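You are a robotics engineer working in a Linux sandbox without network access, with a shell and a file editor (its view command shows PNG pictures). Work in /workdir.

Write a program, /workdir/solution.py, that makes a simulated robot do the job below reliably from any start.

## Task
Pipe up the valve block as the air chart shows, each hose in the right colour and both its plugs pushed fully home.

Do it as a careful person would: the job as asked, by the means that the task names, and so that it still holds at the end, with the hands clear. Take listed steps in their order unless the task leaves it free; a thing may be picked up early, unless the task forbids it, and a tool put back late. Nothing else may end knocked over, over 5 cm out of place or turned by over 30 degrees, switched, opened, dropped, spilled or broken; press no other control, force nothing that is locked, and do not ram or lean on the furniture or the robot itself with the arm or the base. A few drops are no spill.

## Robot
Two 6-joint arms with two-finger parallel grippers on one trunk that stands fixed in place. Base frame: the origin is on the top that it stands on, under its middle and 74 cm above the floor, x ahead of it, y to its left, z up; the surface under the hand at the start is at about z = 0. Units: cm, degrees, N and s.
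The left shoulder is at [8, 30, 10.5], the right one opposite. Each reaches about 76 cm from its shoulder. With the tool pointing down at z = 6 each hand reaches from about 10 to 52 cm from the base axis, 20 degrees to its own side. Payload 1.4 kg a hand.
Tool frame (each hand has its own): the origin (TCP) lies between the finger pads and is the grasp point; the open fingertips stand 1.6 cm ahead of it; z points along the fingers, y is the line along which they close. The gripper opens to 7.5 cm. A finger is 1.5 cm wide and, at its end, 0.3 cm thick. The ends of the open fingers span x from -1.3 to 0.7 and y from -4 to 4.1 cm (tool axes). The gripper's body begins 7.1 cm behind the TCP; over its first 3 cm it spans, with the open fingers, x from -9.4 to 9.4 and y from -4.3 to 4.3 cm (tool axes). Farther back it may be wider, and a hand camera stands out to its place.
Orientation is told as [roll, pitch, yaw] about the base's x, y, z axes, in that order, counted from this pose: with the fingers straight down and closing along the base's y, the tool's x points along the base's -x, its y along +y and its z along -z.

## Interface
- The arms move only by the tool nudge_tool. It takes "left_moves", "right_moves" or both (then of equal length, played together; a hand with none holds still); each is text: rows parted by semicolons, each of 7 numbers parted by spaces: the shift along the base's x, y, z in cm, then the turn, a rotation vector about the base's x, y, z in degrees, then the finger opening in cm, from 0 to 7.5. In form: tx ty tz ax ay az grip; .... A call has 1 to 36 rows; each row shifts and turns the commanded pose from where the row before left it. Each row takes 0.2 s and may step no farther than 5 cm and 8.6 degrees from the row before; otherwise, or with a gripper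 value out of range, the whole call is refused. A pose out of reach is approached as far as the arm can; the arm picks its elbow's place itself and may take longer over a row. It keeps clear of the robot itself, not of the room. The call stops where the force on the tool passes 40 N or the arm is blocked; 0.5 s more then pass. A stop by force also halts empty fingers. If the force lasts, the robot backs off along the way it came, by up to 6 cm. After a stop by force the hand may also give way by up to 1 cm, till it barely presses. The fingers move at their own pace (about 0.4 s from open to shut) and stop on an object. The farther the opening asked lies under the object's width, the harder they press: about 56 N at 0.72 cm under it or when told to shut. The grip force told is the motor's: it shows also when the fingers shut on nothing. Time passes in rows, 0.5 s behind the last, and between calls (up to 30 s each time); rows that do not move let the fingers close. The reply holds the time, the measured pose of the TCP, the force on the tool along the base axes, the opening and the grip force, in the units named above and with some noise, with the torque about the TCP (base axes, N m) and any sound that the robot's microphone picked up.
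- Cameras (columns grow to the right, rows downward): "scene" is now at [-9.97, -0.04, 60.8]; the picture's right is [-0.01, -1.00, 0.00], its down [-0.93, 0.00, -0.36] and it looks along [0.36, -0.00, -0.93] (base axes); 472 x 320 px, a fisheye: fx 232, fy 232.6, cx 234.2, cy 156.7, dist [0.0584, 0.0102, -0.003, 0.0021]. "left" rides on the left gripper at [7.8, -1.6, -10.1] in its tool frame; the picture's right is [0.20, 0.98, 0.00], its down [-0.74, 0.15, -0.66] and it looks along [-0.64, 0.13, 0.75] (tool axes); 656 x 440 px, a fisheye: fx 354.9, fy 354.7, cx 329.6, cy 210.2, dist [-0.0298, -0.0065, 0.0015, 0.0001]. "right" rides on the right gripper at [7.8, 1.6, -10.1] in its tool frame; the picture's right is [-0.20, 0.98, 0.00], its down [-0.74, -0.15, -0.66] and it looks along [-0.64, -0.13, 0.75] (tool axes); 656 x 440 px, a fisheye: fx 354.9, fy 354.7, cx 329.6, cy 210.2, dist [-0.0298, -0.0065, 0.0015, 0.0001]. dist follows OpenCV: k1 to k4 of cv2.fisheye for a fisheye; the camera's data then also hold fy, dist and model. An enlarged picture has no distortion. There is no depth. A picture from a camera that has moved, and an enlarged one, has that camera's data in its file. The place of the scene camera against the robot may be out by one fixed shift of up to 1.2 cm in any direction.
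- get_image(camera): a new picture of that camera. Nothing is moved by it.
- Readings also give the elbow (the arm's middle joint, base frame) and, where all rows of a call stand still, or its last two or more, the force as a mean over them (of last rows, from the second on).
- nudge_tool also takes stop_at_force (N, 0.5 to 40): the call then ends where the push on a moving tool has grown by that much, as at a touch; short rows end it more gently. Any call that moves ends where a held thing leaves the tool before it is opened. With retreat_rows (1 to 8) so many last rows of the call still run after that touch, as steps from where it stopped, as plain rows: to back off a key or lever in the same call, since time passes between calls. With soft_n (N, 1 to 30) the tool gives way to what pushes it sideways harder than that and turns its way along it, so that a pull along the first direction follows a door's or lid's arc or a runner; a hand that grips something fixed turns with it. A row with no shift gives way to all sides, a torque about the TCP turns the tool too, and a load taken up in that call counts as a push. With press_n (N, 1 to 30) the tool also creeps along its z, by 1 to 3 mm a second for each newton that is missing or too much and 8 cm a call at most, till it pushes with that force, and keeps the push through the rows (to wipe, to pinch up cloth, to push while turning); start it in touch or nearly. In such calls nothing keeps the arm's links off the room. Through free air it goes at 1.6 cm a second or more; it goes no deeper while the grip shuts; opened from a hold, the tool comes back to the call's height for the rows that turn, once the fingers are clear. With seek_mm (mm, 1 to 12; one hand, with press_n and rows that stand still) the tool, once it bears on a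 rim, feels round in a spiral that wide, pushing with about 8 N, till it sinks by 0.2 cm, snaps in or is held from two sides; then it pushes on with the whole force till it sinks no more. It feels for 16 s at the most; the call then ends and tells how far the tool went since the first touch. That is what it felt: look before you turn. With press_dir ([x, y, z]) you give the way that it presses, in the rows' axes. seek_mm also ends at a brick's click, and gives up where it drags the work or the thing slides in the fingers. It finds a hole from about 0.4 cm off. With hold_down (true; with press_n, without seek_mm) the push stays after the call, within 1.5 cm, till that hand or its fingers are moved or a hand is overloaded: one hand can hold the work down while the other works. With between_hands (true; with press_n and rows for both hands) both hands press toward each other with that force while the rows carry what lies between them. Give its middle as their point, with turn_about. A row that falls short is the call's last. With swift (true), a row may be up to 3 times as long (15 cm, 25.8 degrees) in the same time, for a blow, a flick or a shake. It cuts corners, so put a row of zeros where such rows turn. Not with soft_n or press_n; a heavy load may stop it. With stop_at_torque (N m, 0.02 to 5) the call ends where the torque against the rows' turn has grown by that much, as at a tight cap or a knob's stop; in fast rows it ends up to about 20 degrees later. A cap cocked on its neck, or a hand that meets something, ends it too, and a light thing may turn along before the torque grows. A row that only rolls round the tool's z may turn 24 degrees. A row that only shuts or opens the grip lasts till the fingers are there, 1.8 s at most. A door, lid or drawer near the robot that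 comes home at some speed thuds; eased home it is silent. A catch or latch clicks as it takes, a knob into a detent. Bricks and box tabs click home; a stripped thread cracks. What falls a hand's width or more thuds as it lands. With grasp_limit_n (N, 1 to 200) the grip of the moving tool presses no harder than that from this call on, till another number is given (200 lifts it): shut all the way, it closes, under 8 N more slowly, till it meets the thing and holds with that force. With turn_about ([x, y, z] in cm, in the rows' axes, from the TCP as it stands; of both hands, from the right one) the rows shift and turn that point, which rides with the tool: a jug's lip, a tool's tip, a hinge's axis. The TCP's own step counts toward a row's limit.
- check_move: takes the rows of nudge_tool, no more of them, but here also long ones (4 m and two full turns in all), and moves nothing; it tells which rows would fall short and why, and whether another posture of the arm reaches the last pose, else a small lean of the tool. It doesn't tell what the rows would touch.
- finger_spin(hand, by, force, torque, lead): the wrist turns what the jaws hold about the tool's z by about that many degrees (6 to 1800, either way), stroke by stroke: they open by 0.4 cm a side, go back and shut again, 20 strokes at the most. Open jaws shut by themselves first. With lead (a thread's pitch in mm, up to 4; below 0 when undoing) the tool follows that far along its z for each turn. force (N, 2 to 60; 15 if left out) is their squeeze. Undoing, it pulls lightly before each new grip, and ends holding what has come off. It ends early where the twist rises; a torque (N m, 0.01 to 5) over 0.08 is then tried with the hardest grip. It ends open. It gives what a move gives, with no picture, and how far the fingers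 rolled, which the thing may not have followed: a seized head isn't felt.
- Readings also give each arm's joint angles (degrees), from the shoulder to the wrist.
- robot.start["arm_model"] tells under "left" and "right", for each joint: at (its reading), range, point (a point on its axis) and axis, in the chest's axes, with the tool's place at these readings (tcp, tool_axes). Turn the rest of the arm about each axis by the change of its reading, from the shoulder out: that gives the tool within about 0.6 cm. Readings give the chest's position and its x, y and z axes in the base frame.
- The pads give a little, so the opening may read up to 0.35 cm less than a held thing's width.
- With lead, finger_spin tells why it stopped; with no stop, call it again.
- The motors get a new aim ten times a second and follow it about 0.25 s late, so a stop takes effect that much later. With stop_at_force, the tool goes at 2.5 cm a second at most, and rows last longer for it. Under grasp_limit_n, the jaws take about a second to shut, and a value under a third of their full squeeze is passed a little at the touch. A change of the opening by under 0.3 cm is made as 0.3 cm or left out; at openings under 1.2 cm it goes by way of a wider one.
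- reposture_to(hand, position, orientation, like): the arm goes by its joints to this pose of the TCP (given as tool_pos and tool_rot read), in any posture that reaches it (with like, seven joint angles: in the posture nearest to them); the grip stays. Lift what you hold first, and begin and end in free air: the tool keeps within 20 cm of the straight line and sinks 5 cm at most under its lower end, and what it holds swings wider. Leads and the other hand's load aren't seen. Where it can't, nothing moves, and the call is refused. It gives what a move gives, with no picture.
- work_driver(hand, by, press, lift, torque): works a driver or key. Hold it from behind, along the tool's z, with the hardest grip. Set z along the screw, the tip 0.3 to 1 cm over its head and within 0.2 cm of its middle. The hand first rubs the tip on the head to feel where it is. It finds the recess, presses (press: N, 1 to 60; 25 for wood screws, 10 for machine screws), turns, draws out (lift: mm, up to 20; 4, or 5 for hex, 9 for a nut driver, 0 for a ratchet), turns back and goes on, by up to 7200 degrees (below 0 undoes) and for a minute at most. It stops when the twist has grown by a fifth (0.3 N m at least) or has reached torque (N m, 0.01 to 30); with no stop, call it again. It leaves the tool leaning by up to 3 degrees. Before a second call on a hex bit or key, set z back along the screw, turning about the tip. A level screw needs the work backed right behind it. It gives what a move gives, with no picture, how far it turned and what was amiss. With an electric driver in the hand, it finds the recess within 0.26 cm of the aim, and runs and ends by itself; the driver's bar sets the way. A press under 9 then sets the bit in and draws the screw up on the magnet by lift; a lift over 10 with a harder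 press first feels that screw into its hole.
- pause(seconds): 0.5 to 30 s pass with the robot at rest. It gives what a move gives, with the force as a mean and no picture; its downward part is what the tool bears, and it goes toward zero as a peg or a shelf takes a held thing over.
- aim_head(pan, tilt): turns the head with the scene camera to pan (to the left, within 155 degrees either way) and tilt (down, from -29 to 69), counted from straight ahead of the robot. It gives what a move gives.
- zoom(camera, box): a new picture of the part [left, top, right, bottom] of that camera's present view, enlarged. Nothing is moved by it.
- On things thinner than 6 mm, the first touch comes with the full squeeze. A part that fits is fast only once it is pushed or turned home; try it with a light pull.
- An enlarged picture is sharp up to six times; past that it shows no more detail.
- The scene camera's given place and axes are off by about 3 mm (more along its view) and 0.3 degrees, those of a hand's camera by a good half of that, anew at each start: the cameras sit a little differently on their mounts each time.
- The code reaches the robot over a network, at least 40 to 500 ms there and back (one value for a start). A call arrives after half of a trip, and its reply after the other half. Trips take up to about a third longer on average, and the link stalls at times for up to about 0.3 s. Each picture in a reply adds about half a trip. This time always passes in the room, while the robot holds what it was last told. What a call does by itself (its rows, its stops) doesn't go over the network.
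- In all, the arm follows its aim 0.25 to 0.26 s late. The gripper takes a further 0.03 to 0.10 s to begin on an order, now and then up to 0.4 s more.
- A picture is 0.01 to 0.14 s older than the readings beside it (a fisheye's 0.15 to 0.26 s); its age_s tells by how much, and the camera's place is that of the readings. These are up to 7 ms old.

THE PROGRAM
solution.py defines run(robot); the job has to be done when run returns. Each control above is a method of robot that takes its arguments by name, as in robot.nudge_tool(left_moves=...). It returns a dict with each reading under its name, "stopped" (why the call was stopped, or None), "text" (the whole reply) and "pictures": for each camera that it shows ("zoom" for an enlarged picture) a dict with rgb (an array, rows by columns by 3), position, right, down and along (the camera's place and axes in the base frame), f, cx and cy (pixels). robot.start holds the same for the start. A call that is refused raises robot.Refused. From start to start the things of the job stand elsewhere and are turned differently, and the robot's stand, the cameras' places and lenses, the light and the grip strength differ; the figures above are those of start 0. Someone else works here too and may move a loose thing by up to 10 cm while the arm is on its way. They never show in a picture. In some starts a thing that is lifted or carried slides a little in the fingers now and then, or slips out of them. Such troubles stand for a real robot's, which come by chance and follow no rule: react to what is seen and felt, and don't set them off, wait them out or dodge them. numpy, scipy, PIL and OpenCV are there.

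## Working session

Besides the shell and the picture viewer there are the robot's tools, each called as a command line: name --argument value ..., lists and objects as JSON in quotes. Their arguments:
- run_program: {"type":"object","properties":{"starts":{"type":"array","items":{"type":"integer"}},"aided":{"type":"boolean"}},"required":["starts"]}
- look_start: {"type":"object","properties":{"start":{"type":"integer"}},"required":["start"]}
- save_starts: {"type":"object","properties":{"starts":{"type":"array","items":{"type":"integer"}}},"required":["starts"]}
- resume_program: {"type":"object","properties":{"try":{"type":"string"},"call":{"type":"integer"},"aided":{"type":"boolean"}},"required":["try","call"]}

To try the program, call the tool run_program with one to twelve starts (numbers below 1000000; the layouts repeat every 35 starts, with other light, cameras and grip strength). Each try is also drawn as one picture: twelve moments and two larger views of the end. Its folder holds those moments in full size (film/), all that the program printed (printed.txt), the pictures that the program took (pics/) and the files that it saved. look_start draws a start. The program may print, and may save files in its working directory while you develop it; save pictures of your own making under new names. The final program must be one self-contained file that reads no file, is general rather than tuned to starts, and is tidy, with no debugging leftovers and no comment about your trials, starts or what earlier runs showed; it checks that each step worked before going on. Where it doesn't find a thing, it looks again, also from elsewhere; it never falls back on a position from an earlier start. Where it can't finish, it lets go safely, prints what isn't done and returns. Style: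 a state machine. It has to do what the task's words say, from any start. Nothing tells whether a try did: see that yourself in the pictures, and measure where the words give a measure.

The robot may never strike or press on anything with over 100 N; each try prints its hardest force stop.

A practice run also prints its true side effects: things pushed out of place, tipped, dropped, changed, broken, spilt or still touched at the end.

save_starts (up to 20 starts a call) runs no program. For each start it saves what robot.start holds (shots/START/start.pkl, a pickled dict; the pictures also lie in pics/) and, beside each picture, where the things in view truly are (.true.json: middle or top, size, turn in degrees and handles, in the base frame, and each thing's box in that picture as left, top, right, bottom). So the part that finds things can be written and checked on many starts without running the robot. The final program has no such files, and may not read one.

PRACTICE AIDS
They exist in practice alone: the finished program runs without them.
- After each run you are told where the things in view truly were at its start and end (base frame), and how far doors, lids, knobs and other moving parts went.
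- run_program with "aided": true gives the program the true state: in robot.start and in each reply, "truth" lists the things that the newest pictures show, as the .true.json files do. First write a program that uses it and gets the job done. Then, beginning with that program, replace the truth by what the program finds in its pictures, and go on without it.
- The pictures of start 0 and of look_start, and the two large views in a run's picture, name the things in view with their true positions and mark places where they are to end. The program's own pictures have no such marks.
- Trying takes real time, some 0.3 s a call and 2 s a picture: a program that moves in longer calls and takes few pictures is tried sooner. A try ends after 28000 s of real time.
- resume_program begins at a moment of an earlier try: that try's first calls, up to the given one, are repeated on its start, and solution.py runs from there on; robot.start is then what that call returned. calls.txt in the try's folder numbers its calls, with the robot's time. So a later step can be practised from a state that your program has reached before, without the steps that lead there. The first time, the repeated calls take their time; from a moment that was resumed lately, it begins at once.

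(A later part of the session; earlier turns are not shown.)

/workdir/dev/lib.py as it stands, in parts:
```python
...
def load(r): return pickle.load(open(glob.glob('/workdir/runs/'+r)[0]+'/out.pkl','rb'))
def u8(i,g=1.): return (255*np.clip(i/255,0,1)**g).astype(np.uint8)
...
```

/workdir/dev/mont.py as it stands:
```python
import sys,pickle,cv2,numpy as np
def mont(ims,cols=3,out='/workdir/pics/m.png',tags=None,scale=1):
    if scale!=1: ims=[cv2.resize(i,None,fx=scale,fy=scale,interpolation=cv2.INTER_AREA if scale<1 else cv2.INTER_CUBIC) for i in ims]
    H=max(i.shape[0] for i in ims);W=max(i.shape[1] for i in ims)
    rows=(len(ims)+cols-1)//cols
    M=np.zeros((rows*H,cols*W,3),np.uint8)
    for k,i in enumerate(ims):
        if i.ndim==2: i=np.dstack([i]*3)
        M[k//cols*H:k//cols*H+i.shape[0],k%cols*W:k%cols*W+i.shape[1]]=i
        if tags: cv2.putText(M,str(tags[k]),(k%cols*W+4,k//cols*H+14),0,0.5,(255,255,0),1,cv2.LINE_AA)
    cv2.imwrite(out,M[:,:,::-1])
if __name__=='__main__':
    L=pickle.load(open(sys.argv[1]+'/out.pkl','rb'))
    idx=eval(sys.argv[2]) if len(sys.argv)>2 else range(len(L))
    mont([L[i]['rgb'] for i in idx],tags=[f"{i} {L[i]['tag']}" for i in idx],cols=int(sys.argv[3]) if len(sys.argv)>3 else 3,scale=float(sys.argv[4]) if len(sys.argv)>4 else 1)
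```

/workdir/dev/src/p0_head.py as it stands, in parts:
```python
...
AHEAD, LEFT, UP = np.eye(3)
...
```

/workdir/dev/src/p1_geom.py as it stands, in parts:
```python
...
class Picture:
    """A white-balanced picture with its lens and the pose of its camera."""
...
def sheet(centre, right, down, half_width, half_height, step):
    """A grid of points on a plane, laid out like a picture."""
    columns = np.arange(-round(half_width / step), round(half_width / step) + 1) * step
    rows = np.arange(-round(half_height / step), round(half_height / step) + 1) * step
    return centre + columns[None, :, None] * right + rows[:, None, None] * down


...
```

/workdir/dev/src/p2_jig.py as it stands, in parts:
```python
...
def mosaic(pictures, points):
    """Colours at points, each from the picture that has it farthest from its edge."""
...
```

```bash
cd /workdir; cat dev/src/p4_rig.py dev/rec.py dev/lib.py dev/e8.py
```

```text
# ---------------------------------------------------------------- the robot

class Snag(Exception):
    """A step did not work out; the job backs off and plans again."""


class Rig:
    """The robot's controls in terms of poses."""

    def __init__(self, robot):
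        self.robot = robot
        self.take(robot.start)
        self.grip = {side: 7.5 for side in SIDES}
        self.lens = {name: Picture(data) for name, data in robot.start["pictures"].items()}
        self.mount = {side: self.pose[side].inverse() @ self.lens[side].pose for side in SIDES}
        self.head_shift = np.zeros(3)

    def take(self, reading):
        self.reading = reading
        self.pose = {side: Pose(np.array(reading[side + "_tool_pos"], float), Rotation.from_euler(
            "xyz", reading[side + "_tool_rot"], degrees=True).as_matrix() @ TOOL_DOWN) for side in SIDES}

    def width(self, side):
        return self.reading[side + "_grip_width"]

    def aim_head(self, pan, tilt):
        self.robot.aim_head(pan=pan, tilt=tilt)
        self.take(self.robot.pause(seconds=0.5))
        self.lens["scene"] = Picture(self.robot.get_image(camera="scene")["pictures"]["scene"])

    def hand_picture(self, side, around=None):
        """A picture from a hand camera, enlarged on points in the tool's frame if given."""
        if around is None:
            picture = self.lens[side] = Picture(self.robot.get_image(camera=side)["pictures"][side])
        else:
            picture = self.zoom(side, self.lens[side].pixels(around, self.mount[side]))
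        self.pose[side] = picture.pose @ self.mount[side].inverse()
        return picture

    def head_picture(self, around):
        picture = self.zoom("scene", self.lens["scene"].pixels(around - self.head_shift))
        picture.pose = picture.pose.shifted(self.head_shift)
        return picture

    def zoom(self, camera, pixels):
        lens = self.lens[camera]
        pixels = pixels.reshape(-1, 2)
        low = np.clip(pixels.min(axis=0), 0, lens.size - 20)
        high = np.clip(pixels.max(axis=0), low + 16, lens.size - 1)
        reply = self.robot.zoom(camera=camera, box=[int(v) for v in (*low, *high)])
        return Picture(reply["pictures"]["zoom"], lens.gains)

    @staticmethod
    def steps(last, path, stride):
        """Rows of shift and turn that lead from a pose through a list of others."""
        rows = []
        for pose in path:
            shift, turn = pose.pos - last.pos, spin_of(pose.rot @ last.rot.T)
            count = int(np.ceil(max(np.linalg.norm(shift) / stride, np.linalg.norm(turn) / 8.0, 0.5)))
            rows += [np.concatenate([shift, turn]) / count] * count
            last = pose
        return rows

    def play(self, rows, **options):
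        """Plays rows for one or both hands; returns why the robot stopped, if it did."""
        length = max(len(r) for r in rows.values())
        for first in range(0, length, 36):
            for side, moves in rows.items():
                moves = (moves + [np.zeros(6)] * length)[first:min(first + 36, length)]
                options[side + "_moves"] = "; ".join(
                    " ".join(f"{v:.3f}" for v in (*move, self.grip[side])) for move in moves)
            self.take(self.robot.nudge_tool(**options))
            if self.reading["stopped"]:
                return self.reading["stopped"]
        return None

    def follow(self, paths, stride=4.0, rest=1, **options):
        """Leads hands through lists of poses; raises Snag if the move is cut short."""
        rows = {side: self.steps(self.pose[side], path, stride) + [np.zeros(6)] * rest for side, path in paths.items()}
        stopped = self.play(rows, **options)
        if stopped:
            raise Snag(stopped)
        for side, path in paths.items():
            error = path[-1].inverse() @ self.pose[side]
            if np.linalg.norm(error.pos) > 2.5 or np.linalg.norm(spin_of(error.rot)) > 8.0:
                raise Snag("the hand did not arrive")

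    def set_grip(self, side, opening):
        self.grip[side] = opening
        self.play({side: [np.zeros(6)] * 2})


def polar_pose(side, radius, outward, height=TRAVEL_Z):
    azimuth = SIDES[side] * outward
    return Pose(ARM_BASE[side] + radius * heading(azimuth) + height * UP, tool_axes(azimuth))


def joined(side, poses):
    return [pose for start, goal in zip(poses, poses[1:]) for pose in swung(side, start, goal)]


def first_way_to_park(side, start):
    yaw, lean, roll = tool_angles(start.rot)
    top = Pose(np.append(start.pos[:2], max(TRAVEL_Z, start.pos[2])), tool_axes(yaw, max(lean, 12.0), roll))
    return straight(start, top) + joined(side, [top, polar_pose(side, 30.0, 100.0), polar_pose(side, 39.0, 135.0)])

import pickle as _pk, time as _time
class Rec:
    """Development wrapper: keeps pictures, readings and notes."""
    def __init__(s,robot):
        s.r=robot; s.start=robot.start; s.Refused=robot.Refused; s.last=robot.start; s.pics=[]; s.n=0; s.tag=''
        s.f=open('log.txt','w'); s.truth=None
    def __getattr__(s,name):
        def call(**k):
            r=getattr(s.r,name)(**k); s.n+=1
            if 'left_tool_pos' in r: s.last=r
            if r.get('truth'): s.truth=r['truth']
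            for c,p in r.get('pictures',{}).items():
                p=dict(p); p.update(tag=s.tag,cam=k.get('camera'),truth=r.get('truth'),call=s.n,read={a:b for a,b in s.last.items() if a not in('pictures','truth','arm_model','text')})
                s.pics.append(p)
            if name=='nudge_tool':
                for h in('left','right'):
                    if h+'_moves' in k:
                        extra=[l for l in r['text'].split('\n') if not l.startswith(('left_','right_','chest','head','time_s','left joints','right joints'))]
                        s.log('   .',h,'n',k[h+'_moves'].count(';')+1,r[h+'_tool_pos'],r[h+'_tool_rot'],'F',r.get(h+'_mean force',r[h+'_contact_force']),'w',r[h+'_grip_width'],{a:b for a,b in k.items() if 'moves' not in a} or '',extra or '')
            return r
        return call
    def log(s,*a):
        with np.printoptions(precision=2,suppress=True,linewidth=200):
            print('[%d %.0fs p%d]'%(s.n,s.last['time_s'],len(s.pics)-1),*[('%.2f'%v if isinstance(v,(float,np.floating)) else v) for v in a],file=s.f,flush=True)
    def save(s,**extra):
        for p in s.pics: p['rgb']=np.asarray(p['rgb'])
        _pk.dump(s.pics,open('out.pkl','wb'))
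        if extra: _pk.dump(extra,open('extra.pkl','wb'))
import glob,pickle,sys,time
sys.path.insert(0,'/workdir/dev')
from mont import mont
def note(*a): pass
for _f in sorted(glob.glob('/workdir/dev/src/p*.py')): exec(compile(open(_f).read(),_f,'exec'))
np.set_printoptions(precision=2,suppress=True,linewidth=170)
def load(r): return pickle.load(open(glob.glob('/workdir/runs/'+r)[0]+'/out.pkl','rb'))
def u8(i,g=1.): return (255*np.clip(i/255,0,1)**g).astype(np.uint8)
def draw_plug(pic,plug,outline,half=170,g=0.6):
    im=u8(pic.rgb,g).copy(); pts,_=PlugFinder(pic,plug.colour,outline).edges(plug.middle[None],plug.axis[None])
    for q in pic.pixels(pts[0]): cv2.circle(im,tuple((q*8).astype(int)),9,(0,255,0),-1,cv2.LINE_AA,3)
    c=pic.pixels(plug.at(2.7)); 
    return cv2.getRectSubPix(im,(2*half,2*half),(float(c[0]),float(c[1])))
def tool_of(p):
    h=p['cam']; rd=p['read']
    return Pose(np.array(rd[h+'_tool_pos']),Rotation.from_euler('xyz',rd[h+'_tool_rot'],degrees=True).as_matrix()@TOOL_DOWN)
def true_plugs(truth):
    out=[]
    ends=[np.array(c) for t in truth if 'air hose' in t['name'] for c in t['corners']]
    for t in truth:
        if 'plug' in t['name']:
            c=np.array(t['centre']); e=min(ends,key=lambda e:abs(np.linalg.norm(e-c)-2.2))
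            out.append((t['name'].split()[0],c,unit(c-e),t['name']))
    return out
def run(robot):
    R=Rec(robot); R.steps=[]
    try: go(R)
    finally: R.save(steps=R.steps)
GRIP=3.1
def grasp_pose(plug,up=0):
    rot=tool_axes(bearing(plug.axis))
    return Pose(plug.at(GRIP)-1.1*rot[:,2]+UP*up,rot)
def box(p,h): return p+np.array([[a,b,c] for a in(-h,h) for b in(-h,h) for c in (-h/2,h/2)])
def go(R):
    rig=Rig(R)
    rig.follow({s:first_way_to_park(s,rig.pose[s]) for s in SIDES})
    R.tag='full'; rig.aim_head(0,52)
    R.tag='table'
    def survey(): return [rig.head_picture(np.array([[a,b,0] for a in(5,44) for b in ys])) for ys in((20,62),(-22,22),(-58,-20))]
    tiles=survey()
    jig=find_jig_roughly(tiles)
    R.tag='block'
    blocks=[rig.head_picture(jig.place([[0,y+b,z] for b in(-11.5,11.5) for z in(-2,5)])) for y in(21,0,-26)]
    jig=refine_jig(blocks,jig)
    R.tag='chart'; chart=rig.head_picture(jig.place([CHART_FOOT+LEFT*b-CHART_DOWN*c for b in(-24,24) for c in(-2,31)]))
    fm=face_landmarks(blocks,jig); cm=chart_landmarks(chart,jig)
    jig=jig.shifted(UP*(PORT_Z-jig.pos[2]))
    R.log(jig.pos)
    todo={('blue',1):[1,0],('blue',-1):[2,3],('orange',1):[6,5],('orange',-1):[7,8],('white',1):[4],('white',-1):[9]}
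    def truth():
        R.tag='truth'; R.get_image(camera='scene'); return true_plugs(R.truth)
    for n in range(3):
        best=None
        for col,c,d,name in truth():
            if c[2]>1.5 or c[0]>31 or n==0 and col=='white': continue
            k=(col,1 if d[1]>0 else -1)
            if col not in [a for a,b in todo] or not todo[k]: continue
            for side in SIDES:
                P=grasp_pose(Plug(col,c,d)); Q=Pose(jig.place(port_point(todo[k][0])+[-6,0,1]),tool_axes(0))
                m=min(joint_margin(side,x) for x in(P,P.shifted(UP*9),Q,Q.shifted(UP*4)))
                if m>8 and np.linalg.norm((c-ARM_BASE[side])[:2])>21 and np.linalg.norm((P.place([9,0,-11])-ARM_BASE[side])[:2])>14:
                    if best is None or c[0]>best[0]: best=(c[0],side,Plug(col,c,d),k,name)
        if best is None: break
        _,side,plug,k,name=best; port=todo[k][0]; del todo[(k[0],1)],todo[(k[0],-1)]
        R.log('PLUG',name,side,plug.middle,bearing(plug.axis),'port',port)
        rig.grip[side]=2.8
        P=grasp_pose(plug,3.5)
        rig.follow({side:joined(side,[rig.pose[side],polar_pose(side,30,100),polar_pose(side,26,0,15),P.shifted(UP*6)])+[P]})
        R.tag='hover'; rig.hand_picture(side)
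        for it in range(2):
            pic=rig.hand_picture(side,rig.pose[side].local(box(plug.middle,4)))
            plug=sight_loose_plug(pic,plug,3.0); R.log('hover',plug.middle,bearing(plug.axis),plug.axis[2],plug.score)
            if it==0: rig.follow({side:[grasp_pose(plug,2.0)]})
        if plug.score<0.4:
            rig.follow({side:[P.shifted(UP*6)]}); continue
        rig.follow({side:[grasp_pose(plug,0.0)]},stride=0.7)
        R.tag='down'; around=np.array([[a,b,1.1] for a in(-2.6,2.6) for b in(-2.6,2.6)])
        pic=rig.hand_picture(side,around); p=sight_loose_plug(pic,plug,1.0); R.log('down',rig.pose[side].local(p.at(GRIP)),p.score)
        rig.set_grip(side,0)
        top=rig.pose[side].shifted(UP*7)
        rig.follow({side:[top]},stride=2)
        fwd=spin(-LEFT*LEAN)@TOOL_DOWN
        ax=fwd.T@AHEAD
        held=Plug(plug.colour,np.array([0,0,1.1])+(GRIP-2.25)*ax,ax)
        def look_held():
            R.tag='held'; pic=rig.hand_picture(side,around)
            h=sight_held_plug(pic,held.moved(rig.pose[side]),rig.pose[side].rot[:,1],5.0).moved(rig.pose[side].inverse())
            R.log('held',h.at(GRIP),h.at(0),turn_onto(ax,h.axis),h.score); R.pics[-1]['held']=(h.colour,h.middle,h.axis); return h
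        held=look_held()
        Q=Pose(jig.place(port_point(port)+[-3.5,0,0])-fwd@held.at(0),fwd)
        rig.follow({side:straight(top,Q.shifted(UP*2))+[Q]},stride=2.5)
        guess=[jig.inverse()]
        def look():
            R.tag='port'; pic=rig.hand_picture(side)
            cam=locate_camera(pic,guess[0]@pic.pose,fm,cm)
            if cam is None: R.log('no pnp'); return None,None
            guess[0]=cam@pic.pose.inverse()
            tool=guess[0]@rig.pose[side]; p=held.moved(tool)
            R.log('   tip',p.at(0)-port_point(port),'ang',turn_onto(AHEAD,p.axis),'tool',tool_angles(tool.rot))
            return tool,p
        held=look_held()
        off=np.array(OFFS[n])
        for gap in(2.0,1.2,0.7,0.4):
            tool,p=look()
            turn=turn_onto(p.axis,AHEAD)-AHEAD*tool_angles(tool.rot)[2]*(gap>1)
            want=tool.turned(turn,p.at(0)).shifted(port_point(port)-gap*AHEAD+off-p.at(0))
            now=rig.pose[side]
            rig.follow({side:[Pose(now.pos+jig.rot@(want.pos-tool.pos),spin(jig.rot@turn)@now.rot)]},stride=0.6,rest=2)
        tool,p=look()
        R.tag='before'; rig.hand_picture(side,around)
        if n<2:
            P0=rig.pose[side]; aim=P0; tip0=held.moved(P0).at(0); d0=p.at(0)[0]
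            def go_to(depth,F,rest=2):
                nonlocal aim
                D=P0.shifted(AHEAD*depth); new=strained(side,D,tip0+AHEAD*depth,AHEAD*F)
                st=rig.play({side:rig.steps(aim,[new],0.6)+[np.zeros(6)]*rest}); aim=new
                M=rig.pose[side]; e=held.moved(M).at(0)-tip0
                R.log('  push',depth+d0,F,'tip',e+AHEAD*d0,'rot',spin_of(M.rot@P0.rot.T),'dq',arm_joints(side,new)-arm_joints(side,M),'M',rig.reading[side+'_moment'],st)
                R.steps.append((side,new.pos,new.rot,dict((k,v) for k,v in rig.reading.items() if k!='pictures')))
                return e[0],st
            d,st=go_to(0.25-d0,0)
            for F in (3,6,9,12,15,18,21,24,27,30):
                d,st=go_to(d+0.1,F)
                if F in(12,21,30): look()
                if st: break
            if not st:
                look(); go_to(d,0,3)
                look(); held=look_held(); look()
                go_to(d,-8); look(); go_to(d,0,3)
        else:
            rig.play({side:[np.zeros(6)]*5},press_n=25,press_dir=[1,0,0],seek_mm=4)
            look(); held=look_held(); look()
            rig.play({side:[np.r_[-0.2,0,0,0,0,0]]*6},stop_at_force=10)
        rig.set_grip(side,2.4)
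        R.tag='open'; rig.hand_picture(side,around)
        now=rig.pose[side]
        rig.play({side:rig.steps(now,[now.shifted(-3*now.rot[:,2]),now.shifted(np.array([-4,0,8]))],1.5)})
        R.tag='after'; rig.hand_picture(side)
        rig.follow({side:joined(side,[rig.pose[side],polar_pose(side,26,0,17),polar_pose(side,30,100),polar_pose(side,39,135)])})
        R.log('TRUE',[(c,d) for col,c,d,nm in truth() if nm==name and c[2]>2])
    R.tag='table'; survey()
OFFS=[(0,0,0)]*3
```

```bash
cd /workdir; cat dev/mont.py; cat dev/t13.py; ls runs/009_start0 runs/009_start0/pics | head -40; cat runs/011_start0/log.txt | cut -c1-260 | head -120
```

```text
import sys,pickle,cv2,numpy as np
def mont(ims,cols=3,out='/workdir/pics/m.png',tags=None,scale=1):
    if scale!=1: ims=[cv2.resize(i,None,fx=scale,fy=scale,interpolation=cv2.INTER_AREA if scale<1 else cv2.INTER_CUBIC) for i in ims]
    H=max(i.shape[0] for i in ims);W=max(i.shape[1] for i in ims)
    rows=(len(ims)+cols-1)//cols
    M=np.zeros((rows*H,cols*W,3),np.uint8)
    for k,i in enumerate(ims):
        if i.ndim==2: i=np.dstack([i]*3)
        M[k//cols*H:k//cols*H+i.shape[0],k%cols*W:k%cols*W+i.shape[1]]=i
        if tags: cv2.putText(M,str(tags[k]),(k%cols*W+4,k//cols*H+14),0,0.5,(255,255,0),1,cv2.LINE_AA)
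    cv2.imwrite(out,M[:,:,::-1])
if __name__=='__main__':
    L=pickle.load(open(sys.argv[1]+'/out.pkl','rb'))
    idx=eval(sys.argv[2]) if len(sys.argv)>2 else range(len(L))
    mont([L[i]['rgb'] for i in idx],tags=[f"{i} {L[i]['tag']}" for i in idx],cols=int(sys.argv[3]) if len(sys.argv)>3 else 3,scale=float(sys.argv[4]) if len(sys.argv)>4 else 1)
from lib import *
ims=[]
for r,sl in (('011_start0',slice(-3,None)),('011_start6',slice(-3,None)),('009_start3',slice(1,4))):
    L=load(r); g=Picture(L[0]).gains; P=[Picture(p,g) for p in L[sl]]
    ims.append(u8(mosaic(P,sheet(np.array([22,2,0.6]),-LEFT,-AHEAD,66,22,0.07)),0.8))
mont(ims,1)
runs/009_start0:
calls.txt
film
film.png
log.txt
out.pkl
pics
printed.txt
solution.py

runs/009_start0/pics:
000_left.json
000_left.png
000_right.json
000_right.png
000_scene.json
000_scene.png
005_scene.json
005_scene.png
006_zoom.json
006_zoom.png
007_zoom.json
007_zoom.png
008_zoom.json
008_zoom.png
009_zoom.json
009_zoom.png
010_zoom.json
010_zoom.png
011_zoom.json
011_zoom.png
012_zoom.json
012_zoom.png
016_left.json
016_left.png
018_left.json
018_left.png
021_left.json
021_left.png
024_zoom.json
[1 7s p-1]    . left n 33 [-21.4, 57.38, 18.82] [-0.1, -29.7, 134.6] F [2.1, -1.6, -2.0] w 7.49  
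[1 7s p-1]    . right n 33 [-21.44, -57.49, 18.9] [-0.1, -29.7, -134.5] F [0.6, 1.1, -1.0] w 7.49  
[11 10s p7] [36.69  5.39  4.8 ]
[12 10s p8] PLUG blue hose plug left [30.4  9.3  0.7] -92.60 port 2
[13 21s p8]    . left n 36 [32.45, 19.69, 12.95] [0.9, -26.5, -53.0] F [-1.7, 0.4, -0.6] w 2.78  
[14 23s p8]    . left n 8 [30.15, 11.25, 5.35] [-0.6, -29.3, -91.1] F [-0.5, 0.5, 1.0] w 2.78  
[16 23s p10] hover [30.36  9.2   0.78] -92.57 0.01 0.61
[17 26s p10]    . left n 2 [30.34, 10.62, 3.85] [0.0, -30.1, -92.6] F [0.2, 0.5, 0.6] w 2.78  
[18 26s p11] hover [30.32  9.16  0.8 ] -93.07 0.01 0.59
[19 28s p11]    . left n 4 [30.34, 10.35, 1.84] [0.1, -30.1, -93.2] F [1.0, 0.1, 1.4] w 2.78  
[20 28s p12] down [0.23 0.   1.05] 0.62
[21 30s p12]    . left n 2 [30.35, 10.32, 1.8] [0.2, -30.2, -93.3] F [0.33, 0.22, 2.82] w 1.22  
[22 32s p12]    . left n 5 [30.66, 10.15, 8.53] [0.7, -30.4, -93.6] F [0.2, 0.7, -1.8] w 1.22  
[23 32s p13] held [ 0.2  -0.04  1.01] [-2.51 -0.04  2.51] [ 0.  -1.1  0. ] 0.52
[24 36s p13]    . left n 16 [29.26, 13.26, 5.98] [0.1, -29.6, -1.1] F [-0.1, 0.0, 1.4] w 1.22  
[25 36s p14] held [ 0.22 -0.04  0.99] [-2.49 -0.04  2.49] [ 0.  -1.1  0. ] 0.61
[26 36s p15]    tip [-5.05  0.01  0.88] ang [ 0.   -3.27  0.36] tool [ 0.36 32.17  0.05]
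[27 40s p15]    . left n 8 [32.53, 13.47, 5.21] [0.3, -27.0, -0.5] F [-1.79, 1.12, -0.41] w 1.22  
[28 40s p16]    tip [-1.91  0.19 -0.08] ang [ 0.   -0.62  0.72] tool [ 0.73 29.52  0.53]
[29 42s p16]    . left n 4 [33.28, 13.3, 5.3] [-0.4, -26.5, -0.7] F [-1.57, 1.0, -0.49] w 1.22  
[30 42s p17]    tip [-1.19 -0.01 -0.01] ang [ 0.   -0.07  0.2 ] tool [ 0.2  28.97 -0.  ]
[31 44s p17]    . left n 3 [33.75, 13.32, 5.34] [-0.4, -26.5, -0.7] F [-1.48, 0.49, -0.32] w 1.22  
[32 44s p18]    tip [-0.7  -0.01  0.04] ang [ 0.   -0.03  0.2 ] tool [ 0.2  28.93  0.02]
[33 46s p18]    . left n 3 [33.93, 13.4, 5.22] [-0.4, -26.2, -1.3] F [-1.74, 0.65, -0.64] w 1.22  
[34 46s p19]    tip [-0.52  0.08 -0.1 ] ang [ 0.    0.31 -0.32] tool [-0.32 28.59  0.11]
[36 49s p20]    . left n 4 [34.57, 13.42, 5.3] [-0.4, -25.9, -1.4] F [-4.36, 1.28, 2.43] w 1.22  
[36 49s p20]   push 0.25 0 tip [0.08 0.01 0.08] rot [ 0.01  0.23 -0.17] dq [-0.05  0.24  0.02 -0.44  0.15  0.07] M [-0.03, -0.12, 0.05] None
[37 51s p20]    . left n 5 [34.65, 13.37, 5.35] [-0.1, -25.6, -1.6] F [-6.08, 2.78, 2.7] w 1.22  
[37 51s p20]   push 0.18 3 tip [ 0.16 -0.03  0.11] rot [ 0.29  0.52 -0.24] dq [-0.09 -0.38  0.75 -3.8   1.33  0.2 ] M [-0.03, -0.03, 0.04] None
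[38 52s p20]    . left n 5 [34.7, 13.39, 5.34] [-0.2, -25.9, -1.5] F [-8.25, 0.55, 5.15] w 1.22  
[38 52s p20]   push 0.26 6 tip [ 0.21 -0.01  0.12] rot [ 0.19  0.22 -0.18] dq [-0.2  -0.11  0.21 -6.15  2.43  0.13] M [0.03, -0.07, 0.05] None
[39 54s p20]    . left n 5 [35.54, 13.31, 5.4] [-0.4, -27.5, -1.0] F [-8.07, 1.22, -2.05] w 1.22  
[39 54s p20]   push 0.31 9 tip [ 1.08 -0.07  0.27] rot [-0.02 -1.37  0.23] dq [-0.02 -0.45  0.16 -7.17  2.94  0.26] M [-0.01, 0.14, 0.07] None
[40 56s p20]    . left n 6 [35.87, 13.35, 5.42] [-0.2, -26.8, -1.2] F [-16.21, 1.49, 2.71] w 1.22  
[40 56s p20]   push 1.18 12 tip [ 1.4  -0.04  0.25] rot [ 0.17 -0.68  0.12] dq [ -0.45   0.    -0.23 -11.     4.13  -0.06] M [0.01, 0.03, 0.07] None
[41 56s p21]    tip [1.11 0.03 0.04] ang [ 0.    0.33 -0.6 ] tool [-0.6  28.57  0.48]
[42 58s p21]    . left n 5 [35.95, 13.37, 5.46] [-0.1, -26.5, -1.3] F [-29.97, 5.44, 4.76] w 1.22  
[42 58s p21]   push 1.50 15 tip [ 1.47 -0.02  0.27] rot [ 0.27 -0.38  0.06] dq [ -0.67   0.21  -0.42 -14.3    5.29  -0.19] M [-0.84, -1.99, -0.16] None
[43 60s p21]    . left n 5 [36.0, 13.37, 5.48] [-0.1, -26.3, -1.2] F [-36.26, 7.64, 6.22] w 1.22  
[43 60s p21]   push 1.57 18 tip [ 1.52 -0.01  0.28] rot [ 0.27 -0.18  0.16] dq [ -0.72   0.1   -0.34 -17.41   6.5   -0.3 ] M [-1.27, -2.6, -0.18] None
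[44 62s p21]    . left n 5 [35.62, 13.42, 5.43] [0.2, -25.5, -1.7] F [-2.4, -0.1, -0.2] w 1.22  ['stops so far: 1, the hardest at 41 N', 'stopped in row 4 (left hand): the force on the tool passed its limit at 41 N (the readings are from after the stop); the c
[44 62s p21]   push 1.62 21 tip [1.12 0.02 0.19] rot [ 0.56  0.61 -0.21] dq [ -1.     0.22  -0.55 -21.09   7.88  -0.22] M [0.04, -0.04, -0.04] stopped in row 4 (left hand): the force on the tool passed its limit at 41 N (the readings are from after the stop); 
[45 62s p22]    tip [1.04 0.04 0.05] ang [ 0.    1.16 -0.69] tool [-0.7  27.74  0.63]
[46 64s p22]    . left n 2 [35.5, 13.4, 5.44] [0.2, -25.3, -1.8] F [-0.79, -0.06, -0.12] w 2.42  ['stops so far: 1, the hardest at 41 N']
[48 66s p23]    . left n 7 [32.24, 12.96, 13.41] [-0.6, -26.7, -1.7] F [0.6, 0.6, 0.0] w 2.42  ['stops so far: 1, the hardest at 41 N']
[50 75s p24]    . left n 36 [-18.57, 59.07, 19.38] [0.1, -30.5, 130.5] F [1.1, -1.8, -1.5] w 2.42  ['stops so far: 1, the hardest at 41 N']
[51 76s p24]    . left n 2 [-21.52, 57.94, 19.16] [0.1, -30.4, 134.9] F [-0.8, 0.6, 1.0] w 2.42  ['stops so far: 1, the hardest at 41 N']
[52 76s p25] TRUE [(array([36.3, 13. ,  4.5]), array([ 1.  , -0.05,  0.05]))]
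[53 76s p26] PLUG white hose plug left [27.7 28.8  0.7] 79.22 port 4
[54 84s p26]    . left n 36 [29.2, 27.46, 12.75] [-2.1, -19.8, 33.7] F [-0.8, 0.9, -0.7] w 2.83  ['stops so far: 1, the hardest at 41 N']
[55 88s p26]    . left n 15 [27.07, 27.2, 5.26] [0.8, -29.2, 79.4] F [-0.1, 0.7, 1.3] w 2.83  ['stops so far: 1, the hardest at 41 N']
[57 88s p28] hover [27.47 28.83  0.6 ] 79.26 -0.04 0.62
[58 90s p28]    . left n 2 [27.11, 27.51, 3.57] [-0.2, -29.7, 79.8] F [0.3, -1.0, 1.3] w 2.83  ['stops so far: 1, the hardest at 41 N']
[59 90s p29] hover [27.61 28.95  0.58] 79.55 -0.04 0.60
[60 93s p29]    . left n 4 [27.28, 27.62, 1.72] [0.0, -30.1, 79.6] F [-1.3, -0.1, 0.6] w 2.83  ['stops so far: 1, the hardest at 41 N']
[61 93s p30] down [-0.05  0.04  1.27] 0.60
[62 95s p30]    . left n 2 [27.23, 27.57, 1.58] [0.1, -30.2, 79.3] F [-1.11, -0.26, 2.36] w 1.25  ['stops so far: 1, the hardest at 41 N']
[63 96s p30]    . left n 5 [27.39, 27.59, 8.35] [-0.2, -30.3, 79.4] F [1.8, 0.1, -1.8] w 1.25  ['stops so far: 1, the hardest at 41 N']
[64 96s p31] held [-0.02 -0.05  1.07] [-2.64 -0.05  2.72] [0.  2.1 0. ] 0.44
[65 101s p31]    . left n 14 [29.48, 6.24, 6.12] [1.0, -30.9, 0.1] F [0.7, 1.1, -0.3] w 1.25  ['stops so far: 1, the hardest at 41 N']
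[66 101s p32] held [ 0.06 -0.08  0.98] [-2.57 -0.08  2.62] [-0.   2.1 -0. ] 0.58
[67 101s p33]    tip [-4.71  0.93  0.98] ang [ 0.   -1.53  1.73] tool [ 1.74 33.63  0.47]
[68 104s p33]    . left n 7 [32.03, 5.32, 5.18] [0.2, -29.0, -1.4] F [-1.44, 1.42, -0.28] w 1.25  ['stops so far: 1, the hardest at 41 N']
[69 104s p34]    tip [-2.34 -0.2  -0.07] ang [ 0.    0.52 -0.36] tool [-0.36 31.58  0.14]
[70 106s p34]    . left n 4 [33.02, 5.5, 5.12] [-0.1, -29.1, -0.8] F [-2.16, 1.5, -0.47] w 1.25  ['stops so far: 1, the hardest at 41 N']
[71 106s p35]    tip [-1.37  0.03 -0.13] ang [-0.    0.45  0.08] tool [ 0.08 31.65 -0.13]
[72 109s p35]    . left n 4 [33.65, 5.42, 5.3] [-0.1, -29.6, -1.1] F [-1.07, 0.78, -0.06] w 1.25  ['stops so far: 1, the hardest at 41 N']
[73 109s p36]    tip [-0.74 -0.1   0.05] ang [ 0.    0.07 -0.18] tool [-0.18 32.03 -0.14]
[74 111s p36]    . left n 3 [33.95, 5.54, 5.21] [0.0, -29.7, -1.1] F [-1.94, 1.35, -0.01] w 1.25  ['stops so far: 1, the hardest at 41 N']
[75 111s p37]    tip [-0.45  0.06 -0.02] ang [ 0.   -0.04 -0.11] tool [-0.11 32.14 -0.01]
[77 113s p38]    . left n 4 [34.39, 5.55, 5.23] [0.0, -29.2, -1.3] F [-5.07, 2.36, 1.95] w 1.25  ['stops so far: 1, the hardest at 41 N']
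[77 113s p38]   push 0.25 0 tip [-0.03  0.01  0.02] rot [ 0.08  0.48 -0.21] dq [-0.14  0.2   0.01 -0.61  0.3  -0.04] M [0.01, -0.13, 0.06] None
[78 115s p38]    . left n 4 [34.43, 5.53, 5.26] [0.0, -29.3, -1.3] F [-4.64, 0.57, 3.22] w 1.25  ['stops so far: 1, the hardest at 41 N']
[78 115s p38]   push 0.07 3 tip [ 0.01 -0.01  0.06] rot [ 0.07  0.38 -0.21] dq [-0.03 -0.09  0.28 -2.83  1.86  0.2 ] M [0.02, -0.02, 0.03] None
[79 116s p38]    . left n 4 [34.48, 5.49, 5.28] [-0.1, -29.4, -1.2] F [-7.46, 1.79, 3.6] w 1.25  ['stops so far: 1, the hardest at 41 N']
[79 116s p38]   push 0.11 6 tip [ 0.06 -0.05  0.08] rot [-0.02  0.28 -0.16] dq [-0.19 -0.07  0.16 -5.02  3.36  0.11] M [-0.01, -0.02, 0.05] None
[80 118s p38]    . left n 4 [34.89, 5.45, 5.32] [0.0, -30.3, -1.1] F [-8.69, 1.5, 2.33] w 1.25  ['stops so far: 1, the hardest at 41 N']
[80 118s p38]   push 0.16 9 tip [ 0.49 -0.07  0.18] rot [ 0.05 -0.62 -0.01] dq [-0.26 -0.22  0.07 -6.54  4.22  0.28] M [0.0, 0.1, 0.02] None
[81 120s p38]    . left n 5 [35.56, 5.46, 5.33] [-0.2, -30.9, -0.7] F [-15.15, 2.88, -0.34] w 1.25  ['stops so far: 1, the hardest at 41 N']
[81 120s p38]   push 0.59 12 tip [ 1.17 -0.05  0.23] rot [-0.13 -1.22  0.29] dq [-0.24 -0.2  -0.23 -8.19  5.37  0.23] M [-0.03, 0.04, 0.09] None
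[82 120s p39]    tip [ 0.9  -0.01  0.08] ang [ 0.   -0.81 -0.21] tool [-0.21 32.91  0.12]
[83 122s p39]    . left n 5 [36.09, 5.46, 5.39] [-0.3, -30.7, -0.6] F [-15.97, 2.9, 1.14] w 1.25  ['heard: snap', 'stops so far: 1, the hardest at 41 N']
[83 122s p39]   push 1.27 15 tip [ 1.69 -0.05  0.27] rot [-0.21 -1.01  0.34] dq [ -0.44  -0.04  -0.36 -10.94   6.92   0.02] M [-0.03, 0.17, 0.08] None
[84 124s p39]    . left n 5 [36.26, 5.49, 5.42] [0.0, -30.1, -0.8] F [-25.13, 3.1, 5.17] w 1.25  ['stops so far: 1, the hardest at 41 N']
[84 124s p39]   push 1.79 18 tip [ 1.85 -0.02  0.27] rot [ 0.06 -0.42  0.29] dq [ -0.8    0.05  -0.33 -14.35   8.45  -0.28] M [-0.05, 0.02, 0.17] None
[85 125s p39]    . left n 5 [36.34, 5.5, 5.42] [0.0, -29.9, -0.7] F [-29.24, 3.27, 6.79] w 1.25  ['stops so far: 1, the hardest at 41 N']
[85 125s p39]   push 1.95 21 tip [ 1.93 -0.    0.25] rot [ 0.06 -0.22  0.39] dq [ -0.93   0.03  -0.38 -17.01   9.97  -0.45] M [-0.07, -0.02, 0.21] None
[86 125s p40]    tip [ 1.44 -0.03  0.06] ang [ 0.    0.58 -0.55] tool [-0.55 31.52  0.44]
[87 128s p40]    . left n 5 [36.41, 5.51, 5.46] [0.0, -30.0, -0.8] F [-30.07, 1.96, 5.93] w 1.25  ['stops so far: 1, the hardest at 41 N']
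[87 128s p40]   push 2.03 24 tip [2.  0.  0.3] rot [ 0.06 -0.32  0.29] dq [ -1.05   0.13  -0.57 -19.3   11.41  -0.33] M [-0.01, 0.09, 0.22] None
[88 129s p40]    . left n 4 [35.94, 5.53, 5.36] [0.3, -29.0, -1.6] F [-34.9, 3.45, 7.45] w 1.25  ['stops so far: 2, the hardest at 41 N', 'stopped in row 4 (left hand): the arm was blocked; the commanded pose is now the measured one']
[88 129s p40]   push 2.10 27 tip [ 1.51 -0.01  0.14] rot [ 0.34  0.67 -0.37] dq [ -1.45   0.28  -0.84 -22.55  13.44  -0.17] M [0.05, -0.11, 0.0] stopped in row 4 (left hand): the arm was blocked; the commanded pose is now the measured one
[89 131s p40]    . left n 2 [35.84, 5.53, 5.36] [0.3, -28.8, -1.7] F [-1.27, 0.43, -0.05] w 2.44  ['stops so far: 2, the hardest at 41 N']
[91 134s p41]    . left n 7 [32.69, 5.05, 13.3] [-0.7, -30.0, -1.0] F [0.6, 0.0, -1.0] w 2.44  ['stops so far: 2, the hardest at 41 N']
[93 142s p42]    . left n 36 [-12.85, 60.72, 19.74] [0.3, -30.8, 121.6] F [0.1, -2.3, -2.0] w 2.44  ['stops so far: 2, the hardest at 41 N']
[94 143s p42]    . left n 4 [-21.52, 57.81, 19.3] [0.2, -30.5, 134.7] F [1.6, -1.2, -1.1] w 2.44  ['stops so far: 2, the hardest at 41 N']
[95 143s p43] TRUE [(array([36.8,  5. ,  4.5]), array([1., 0., 0.]))]
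[96 143s p44] PLUG orange hose plug right [21.5  2.5  0.9] 115.35 port 6
[97 152s p44]    . right n 36 [32.86, -19.85, 14.15] [-0.9, -26.8, 38.3] F [-1.0, -1.0, -1.0] w 2.83  ['stops so far: 2, the hardest at 41 N']
[98 156s p44]    . right n 19 [22.04, 0.96, 5.43] [0.4, -29.3, 114.3] F [-0.2, -0.8, 1.6] w 2.83  ['stops so far: 2, the hardest at 41 N']
[100 156s p46] hover [21.56  2.65  0.61] 118.69 0.05 0.56
[101 159s p46]    . right n 2 [22.22, 1.39, 3.4] [0.3, -29.7, 118.7] F [-2.2, -1.3, -0.3] w 2.83  ['stops so far: 2, the hardest at 41 N']
[102 159s p47] hover [21.69  2.71  0.65] 118.49 0.07 0.56
[103 161s p47]    . right n 4 [22.37, 1.43, 1.7] [0.3, -29.9, 118.7] F [-0.9, -0.8, 4.6] w 2.83  ['stops so far: 2, the hardest at 41 N']
[104 161s p48] down [ 0.18 -0.04  1.11] 0.62
[105 163s p48]    . right n 2 [22.46, 1.57, 1.71] [-0.1, -30.4, 118.8] F [0.34, -0.68, 4.78] w 1.25  ['stops so far: 2, the hardest at 41 N']
[106 165s p48]    . right n 5 [22.62, 1.79, 8.32] [-0.7, -30.6, 119.2] F [-1.0, -0.4, -1.4] w 1.25  ['stops so far: 2, the hardest at 41 N']
[107 165s p49] held [0.3  0.07 1.  ] [-2.46  0.07  2.41] [-0.  -2.9 -0. ] 0.64
[108 170s p49]    . right n 19 [29.62, -2.66, 6.05] [-0.1, -29.6, 1.1] F [-1.0, 1.4, 0.2] w 1.25  ['stops so far: 2, the hardest at 41 N']
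[109 170s p50] held [0.33 0.06 0.96] [-2.42  0.06  2.38] [-0.  -2.8 -0. ] 0.68
[110 170s p51]    tip [-4.76  0.63  1.06] ang [ 0.   -3.25 -0.91] tool [-0.81 30.45  1.81]
[111 174s p51]    . right n 8 [32.85, -3.17, 5.11] [-1.5, -27.6, 1.3] F [-1.79, -1.33, -0.56] w 1.25  ['stops so far: 2, the hardest at 41 N']
[112 174s p52]    tip [-1.53  0.04  0.01] ang [ 0.   -1.34 -1.36] tool [-1.35 28.54  0.31]
[113 176s p52]    . right n 3 [33.27, -3.34, 5.25] [-1.8, -26.4, 2.7] F [-1.52, -1.05, -0.77] w 1.25  ['stops so far: 2, the hardest at 41 N']
[114 176s p53]    tip [-1.17 -0.06  0.08] ang [ 0.   -0.13 -0.09] tool [-0.09 27.33 -0.05]
[115 178s p53]    . right n 3 [33.69, -3.26, 5.18] [-2.1, -26.0, 2.9] F [-1.28, -1.29, -1.01] w 1.25  ['stops so far: 2, the hardest at 41 N']
[116 178s p54]    tip [-0.72  0.01 -0.03] ang [ 0.    0.21 -0.  ] tool [-0.   26.99 -0.31]
[117 180s p54]    . right n 3 [33.99, -3.27, 5.17] [-2.1, -26.0, 2.9] F [-1.74, -1.35, -0.48] w 1.25  ['stops so far: 2, the hardest at 41 N']
[118 180s p55]    tip [-0.43  0.   -0.03] ang [ 0.    0.23 -0.01] tool [-0.01 26.97 -0.34]
[120 187s p56]    . right n 5 [35.17, -3.61, 5.47] [0.8, -22.6, 6.5] F [-10.31, -1.44, 4.78] w 1.25 {'press_n': 25, 'press_dir': [1, 0, 0], 'seek_mm': 4} ['the right tool went since the first touch: [0.55, -0.24, 0.21]', 'stops so far: 2, the hardest at 41 N',
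```

View /workdir/start0/pics/000_scene.png

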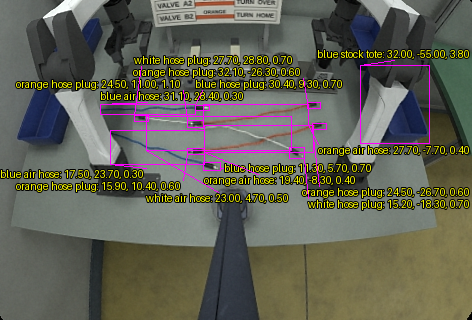

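```bash
cd /workdir/dev; cat > t14.py <<'EOF'
from lib import *
ims=[]
for s in eval(sys.argv[1]):
    L=load('009_start%d'%s); g=Picture(L[0]).gains; P=[Picture(p,g) for p in L[1:4]]
    im=u8(mosaic(P,sheet(np.array([21,2,0.6]),-LEFT,-AHEAD,66,21,0.1)),0.8)
    ims.append(im)
    print(s,[p['rgb'].shape for p in L[1:4]],[round(p['f']) for p in L[1:4]])
mont(ims,1)
EOF
python t14.py "[0,1,2,5]"
```

```text
0 [(472, 472, 3), (472, 472, 3), (472, 472, 3)] [550, 619, 608]
1 [(472, 472, 3), (472, 472, 3), (472, 472, 3)] [548, 615, 601]
2 [(472, 472, 3), (472, 472, 3), (472, 472, 3)] [548, 615, 602]
5 [(472, 472, 3), (472, 472, 3), (472, 472, 3)] [548, 615, 601]
```

View /workdir/pics/m.png

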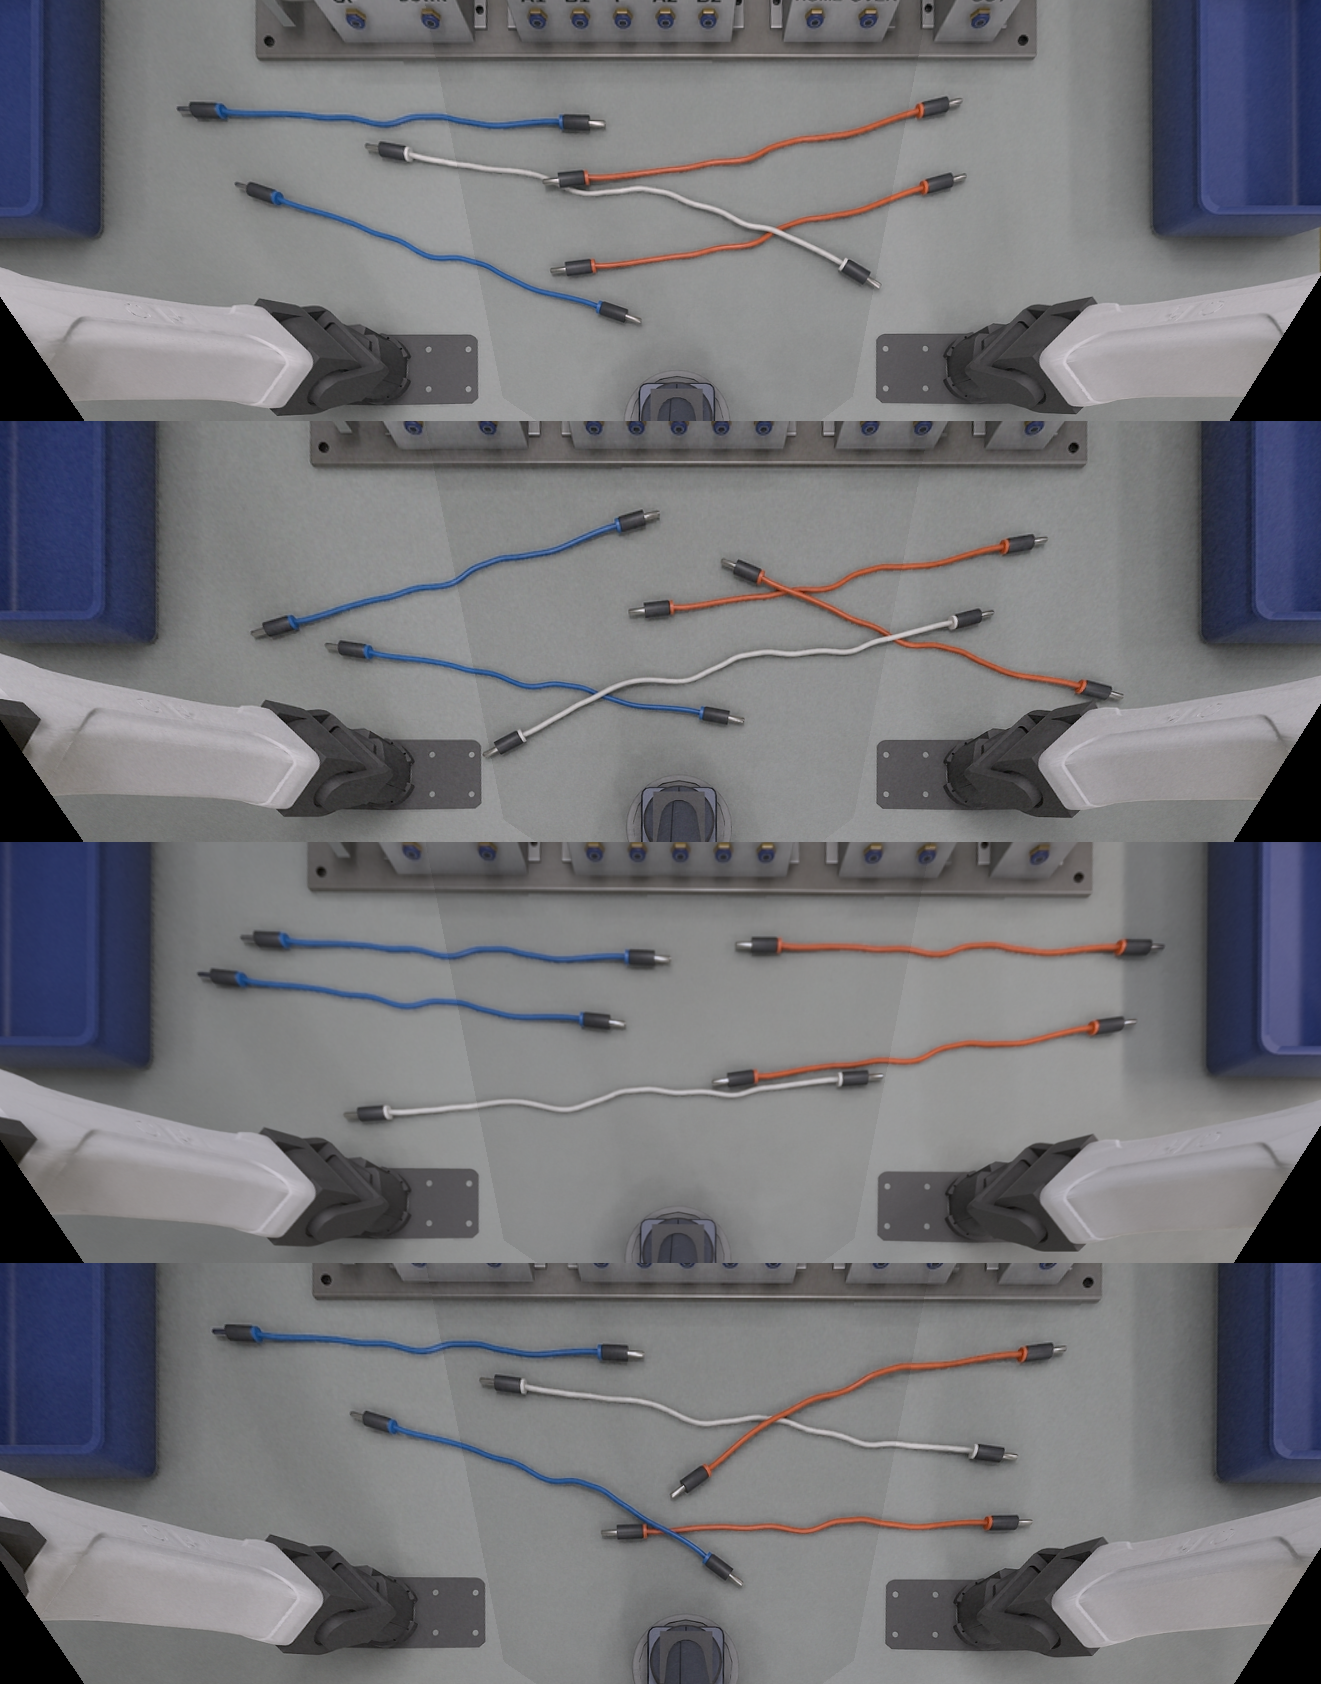

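```bash
cd /workdir/dev; sed -i 's/66,21,0.1)/66,19,0.14)/; s/\[21,2,0.6\]/[22,2,0.6]/; s/mont(ims,1)/mont(ims,2)/; /print/d' t14.py; python t14.py "[3,6,7,8,9,10,12,14]"
```

```text
(no output)
```

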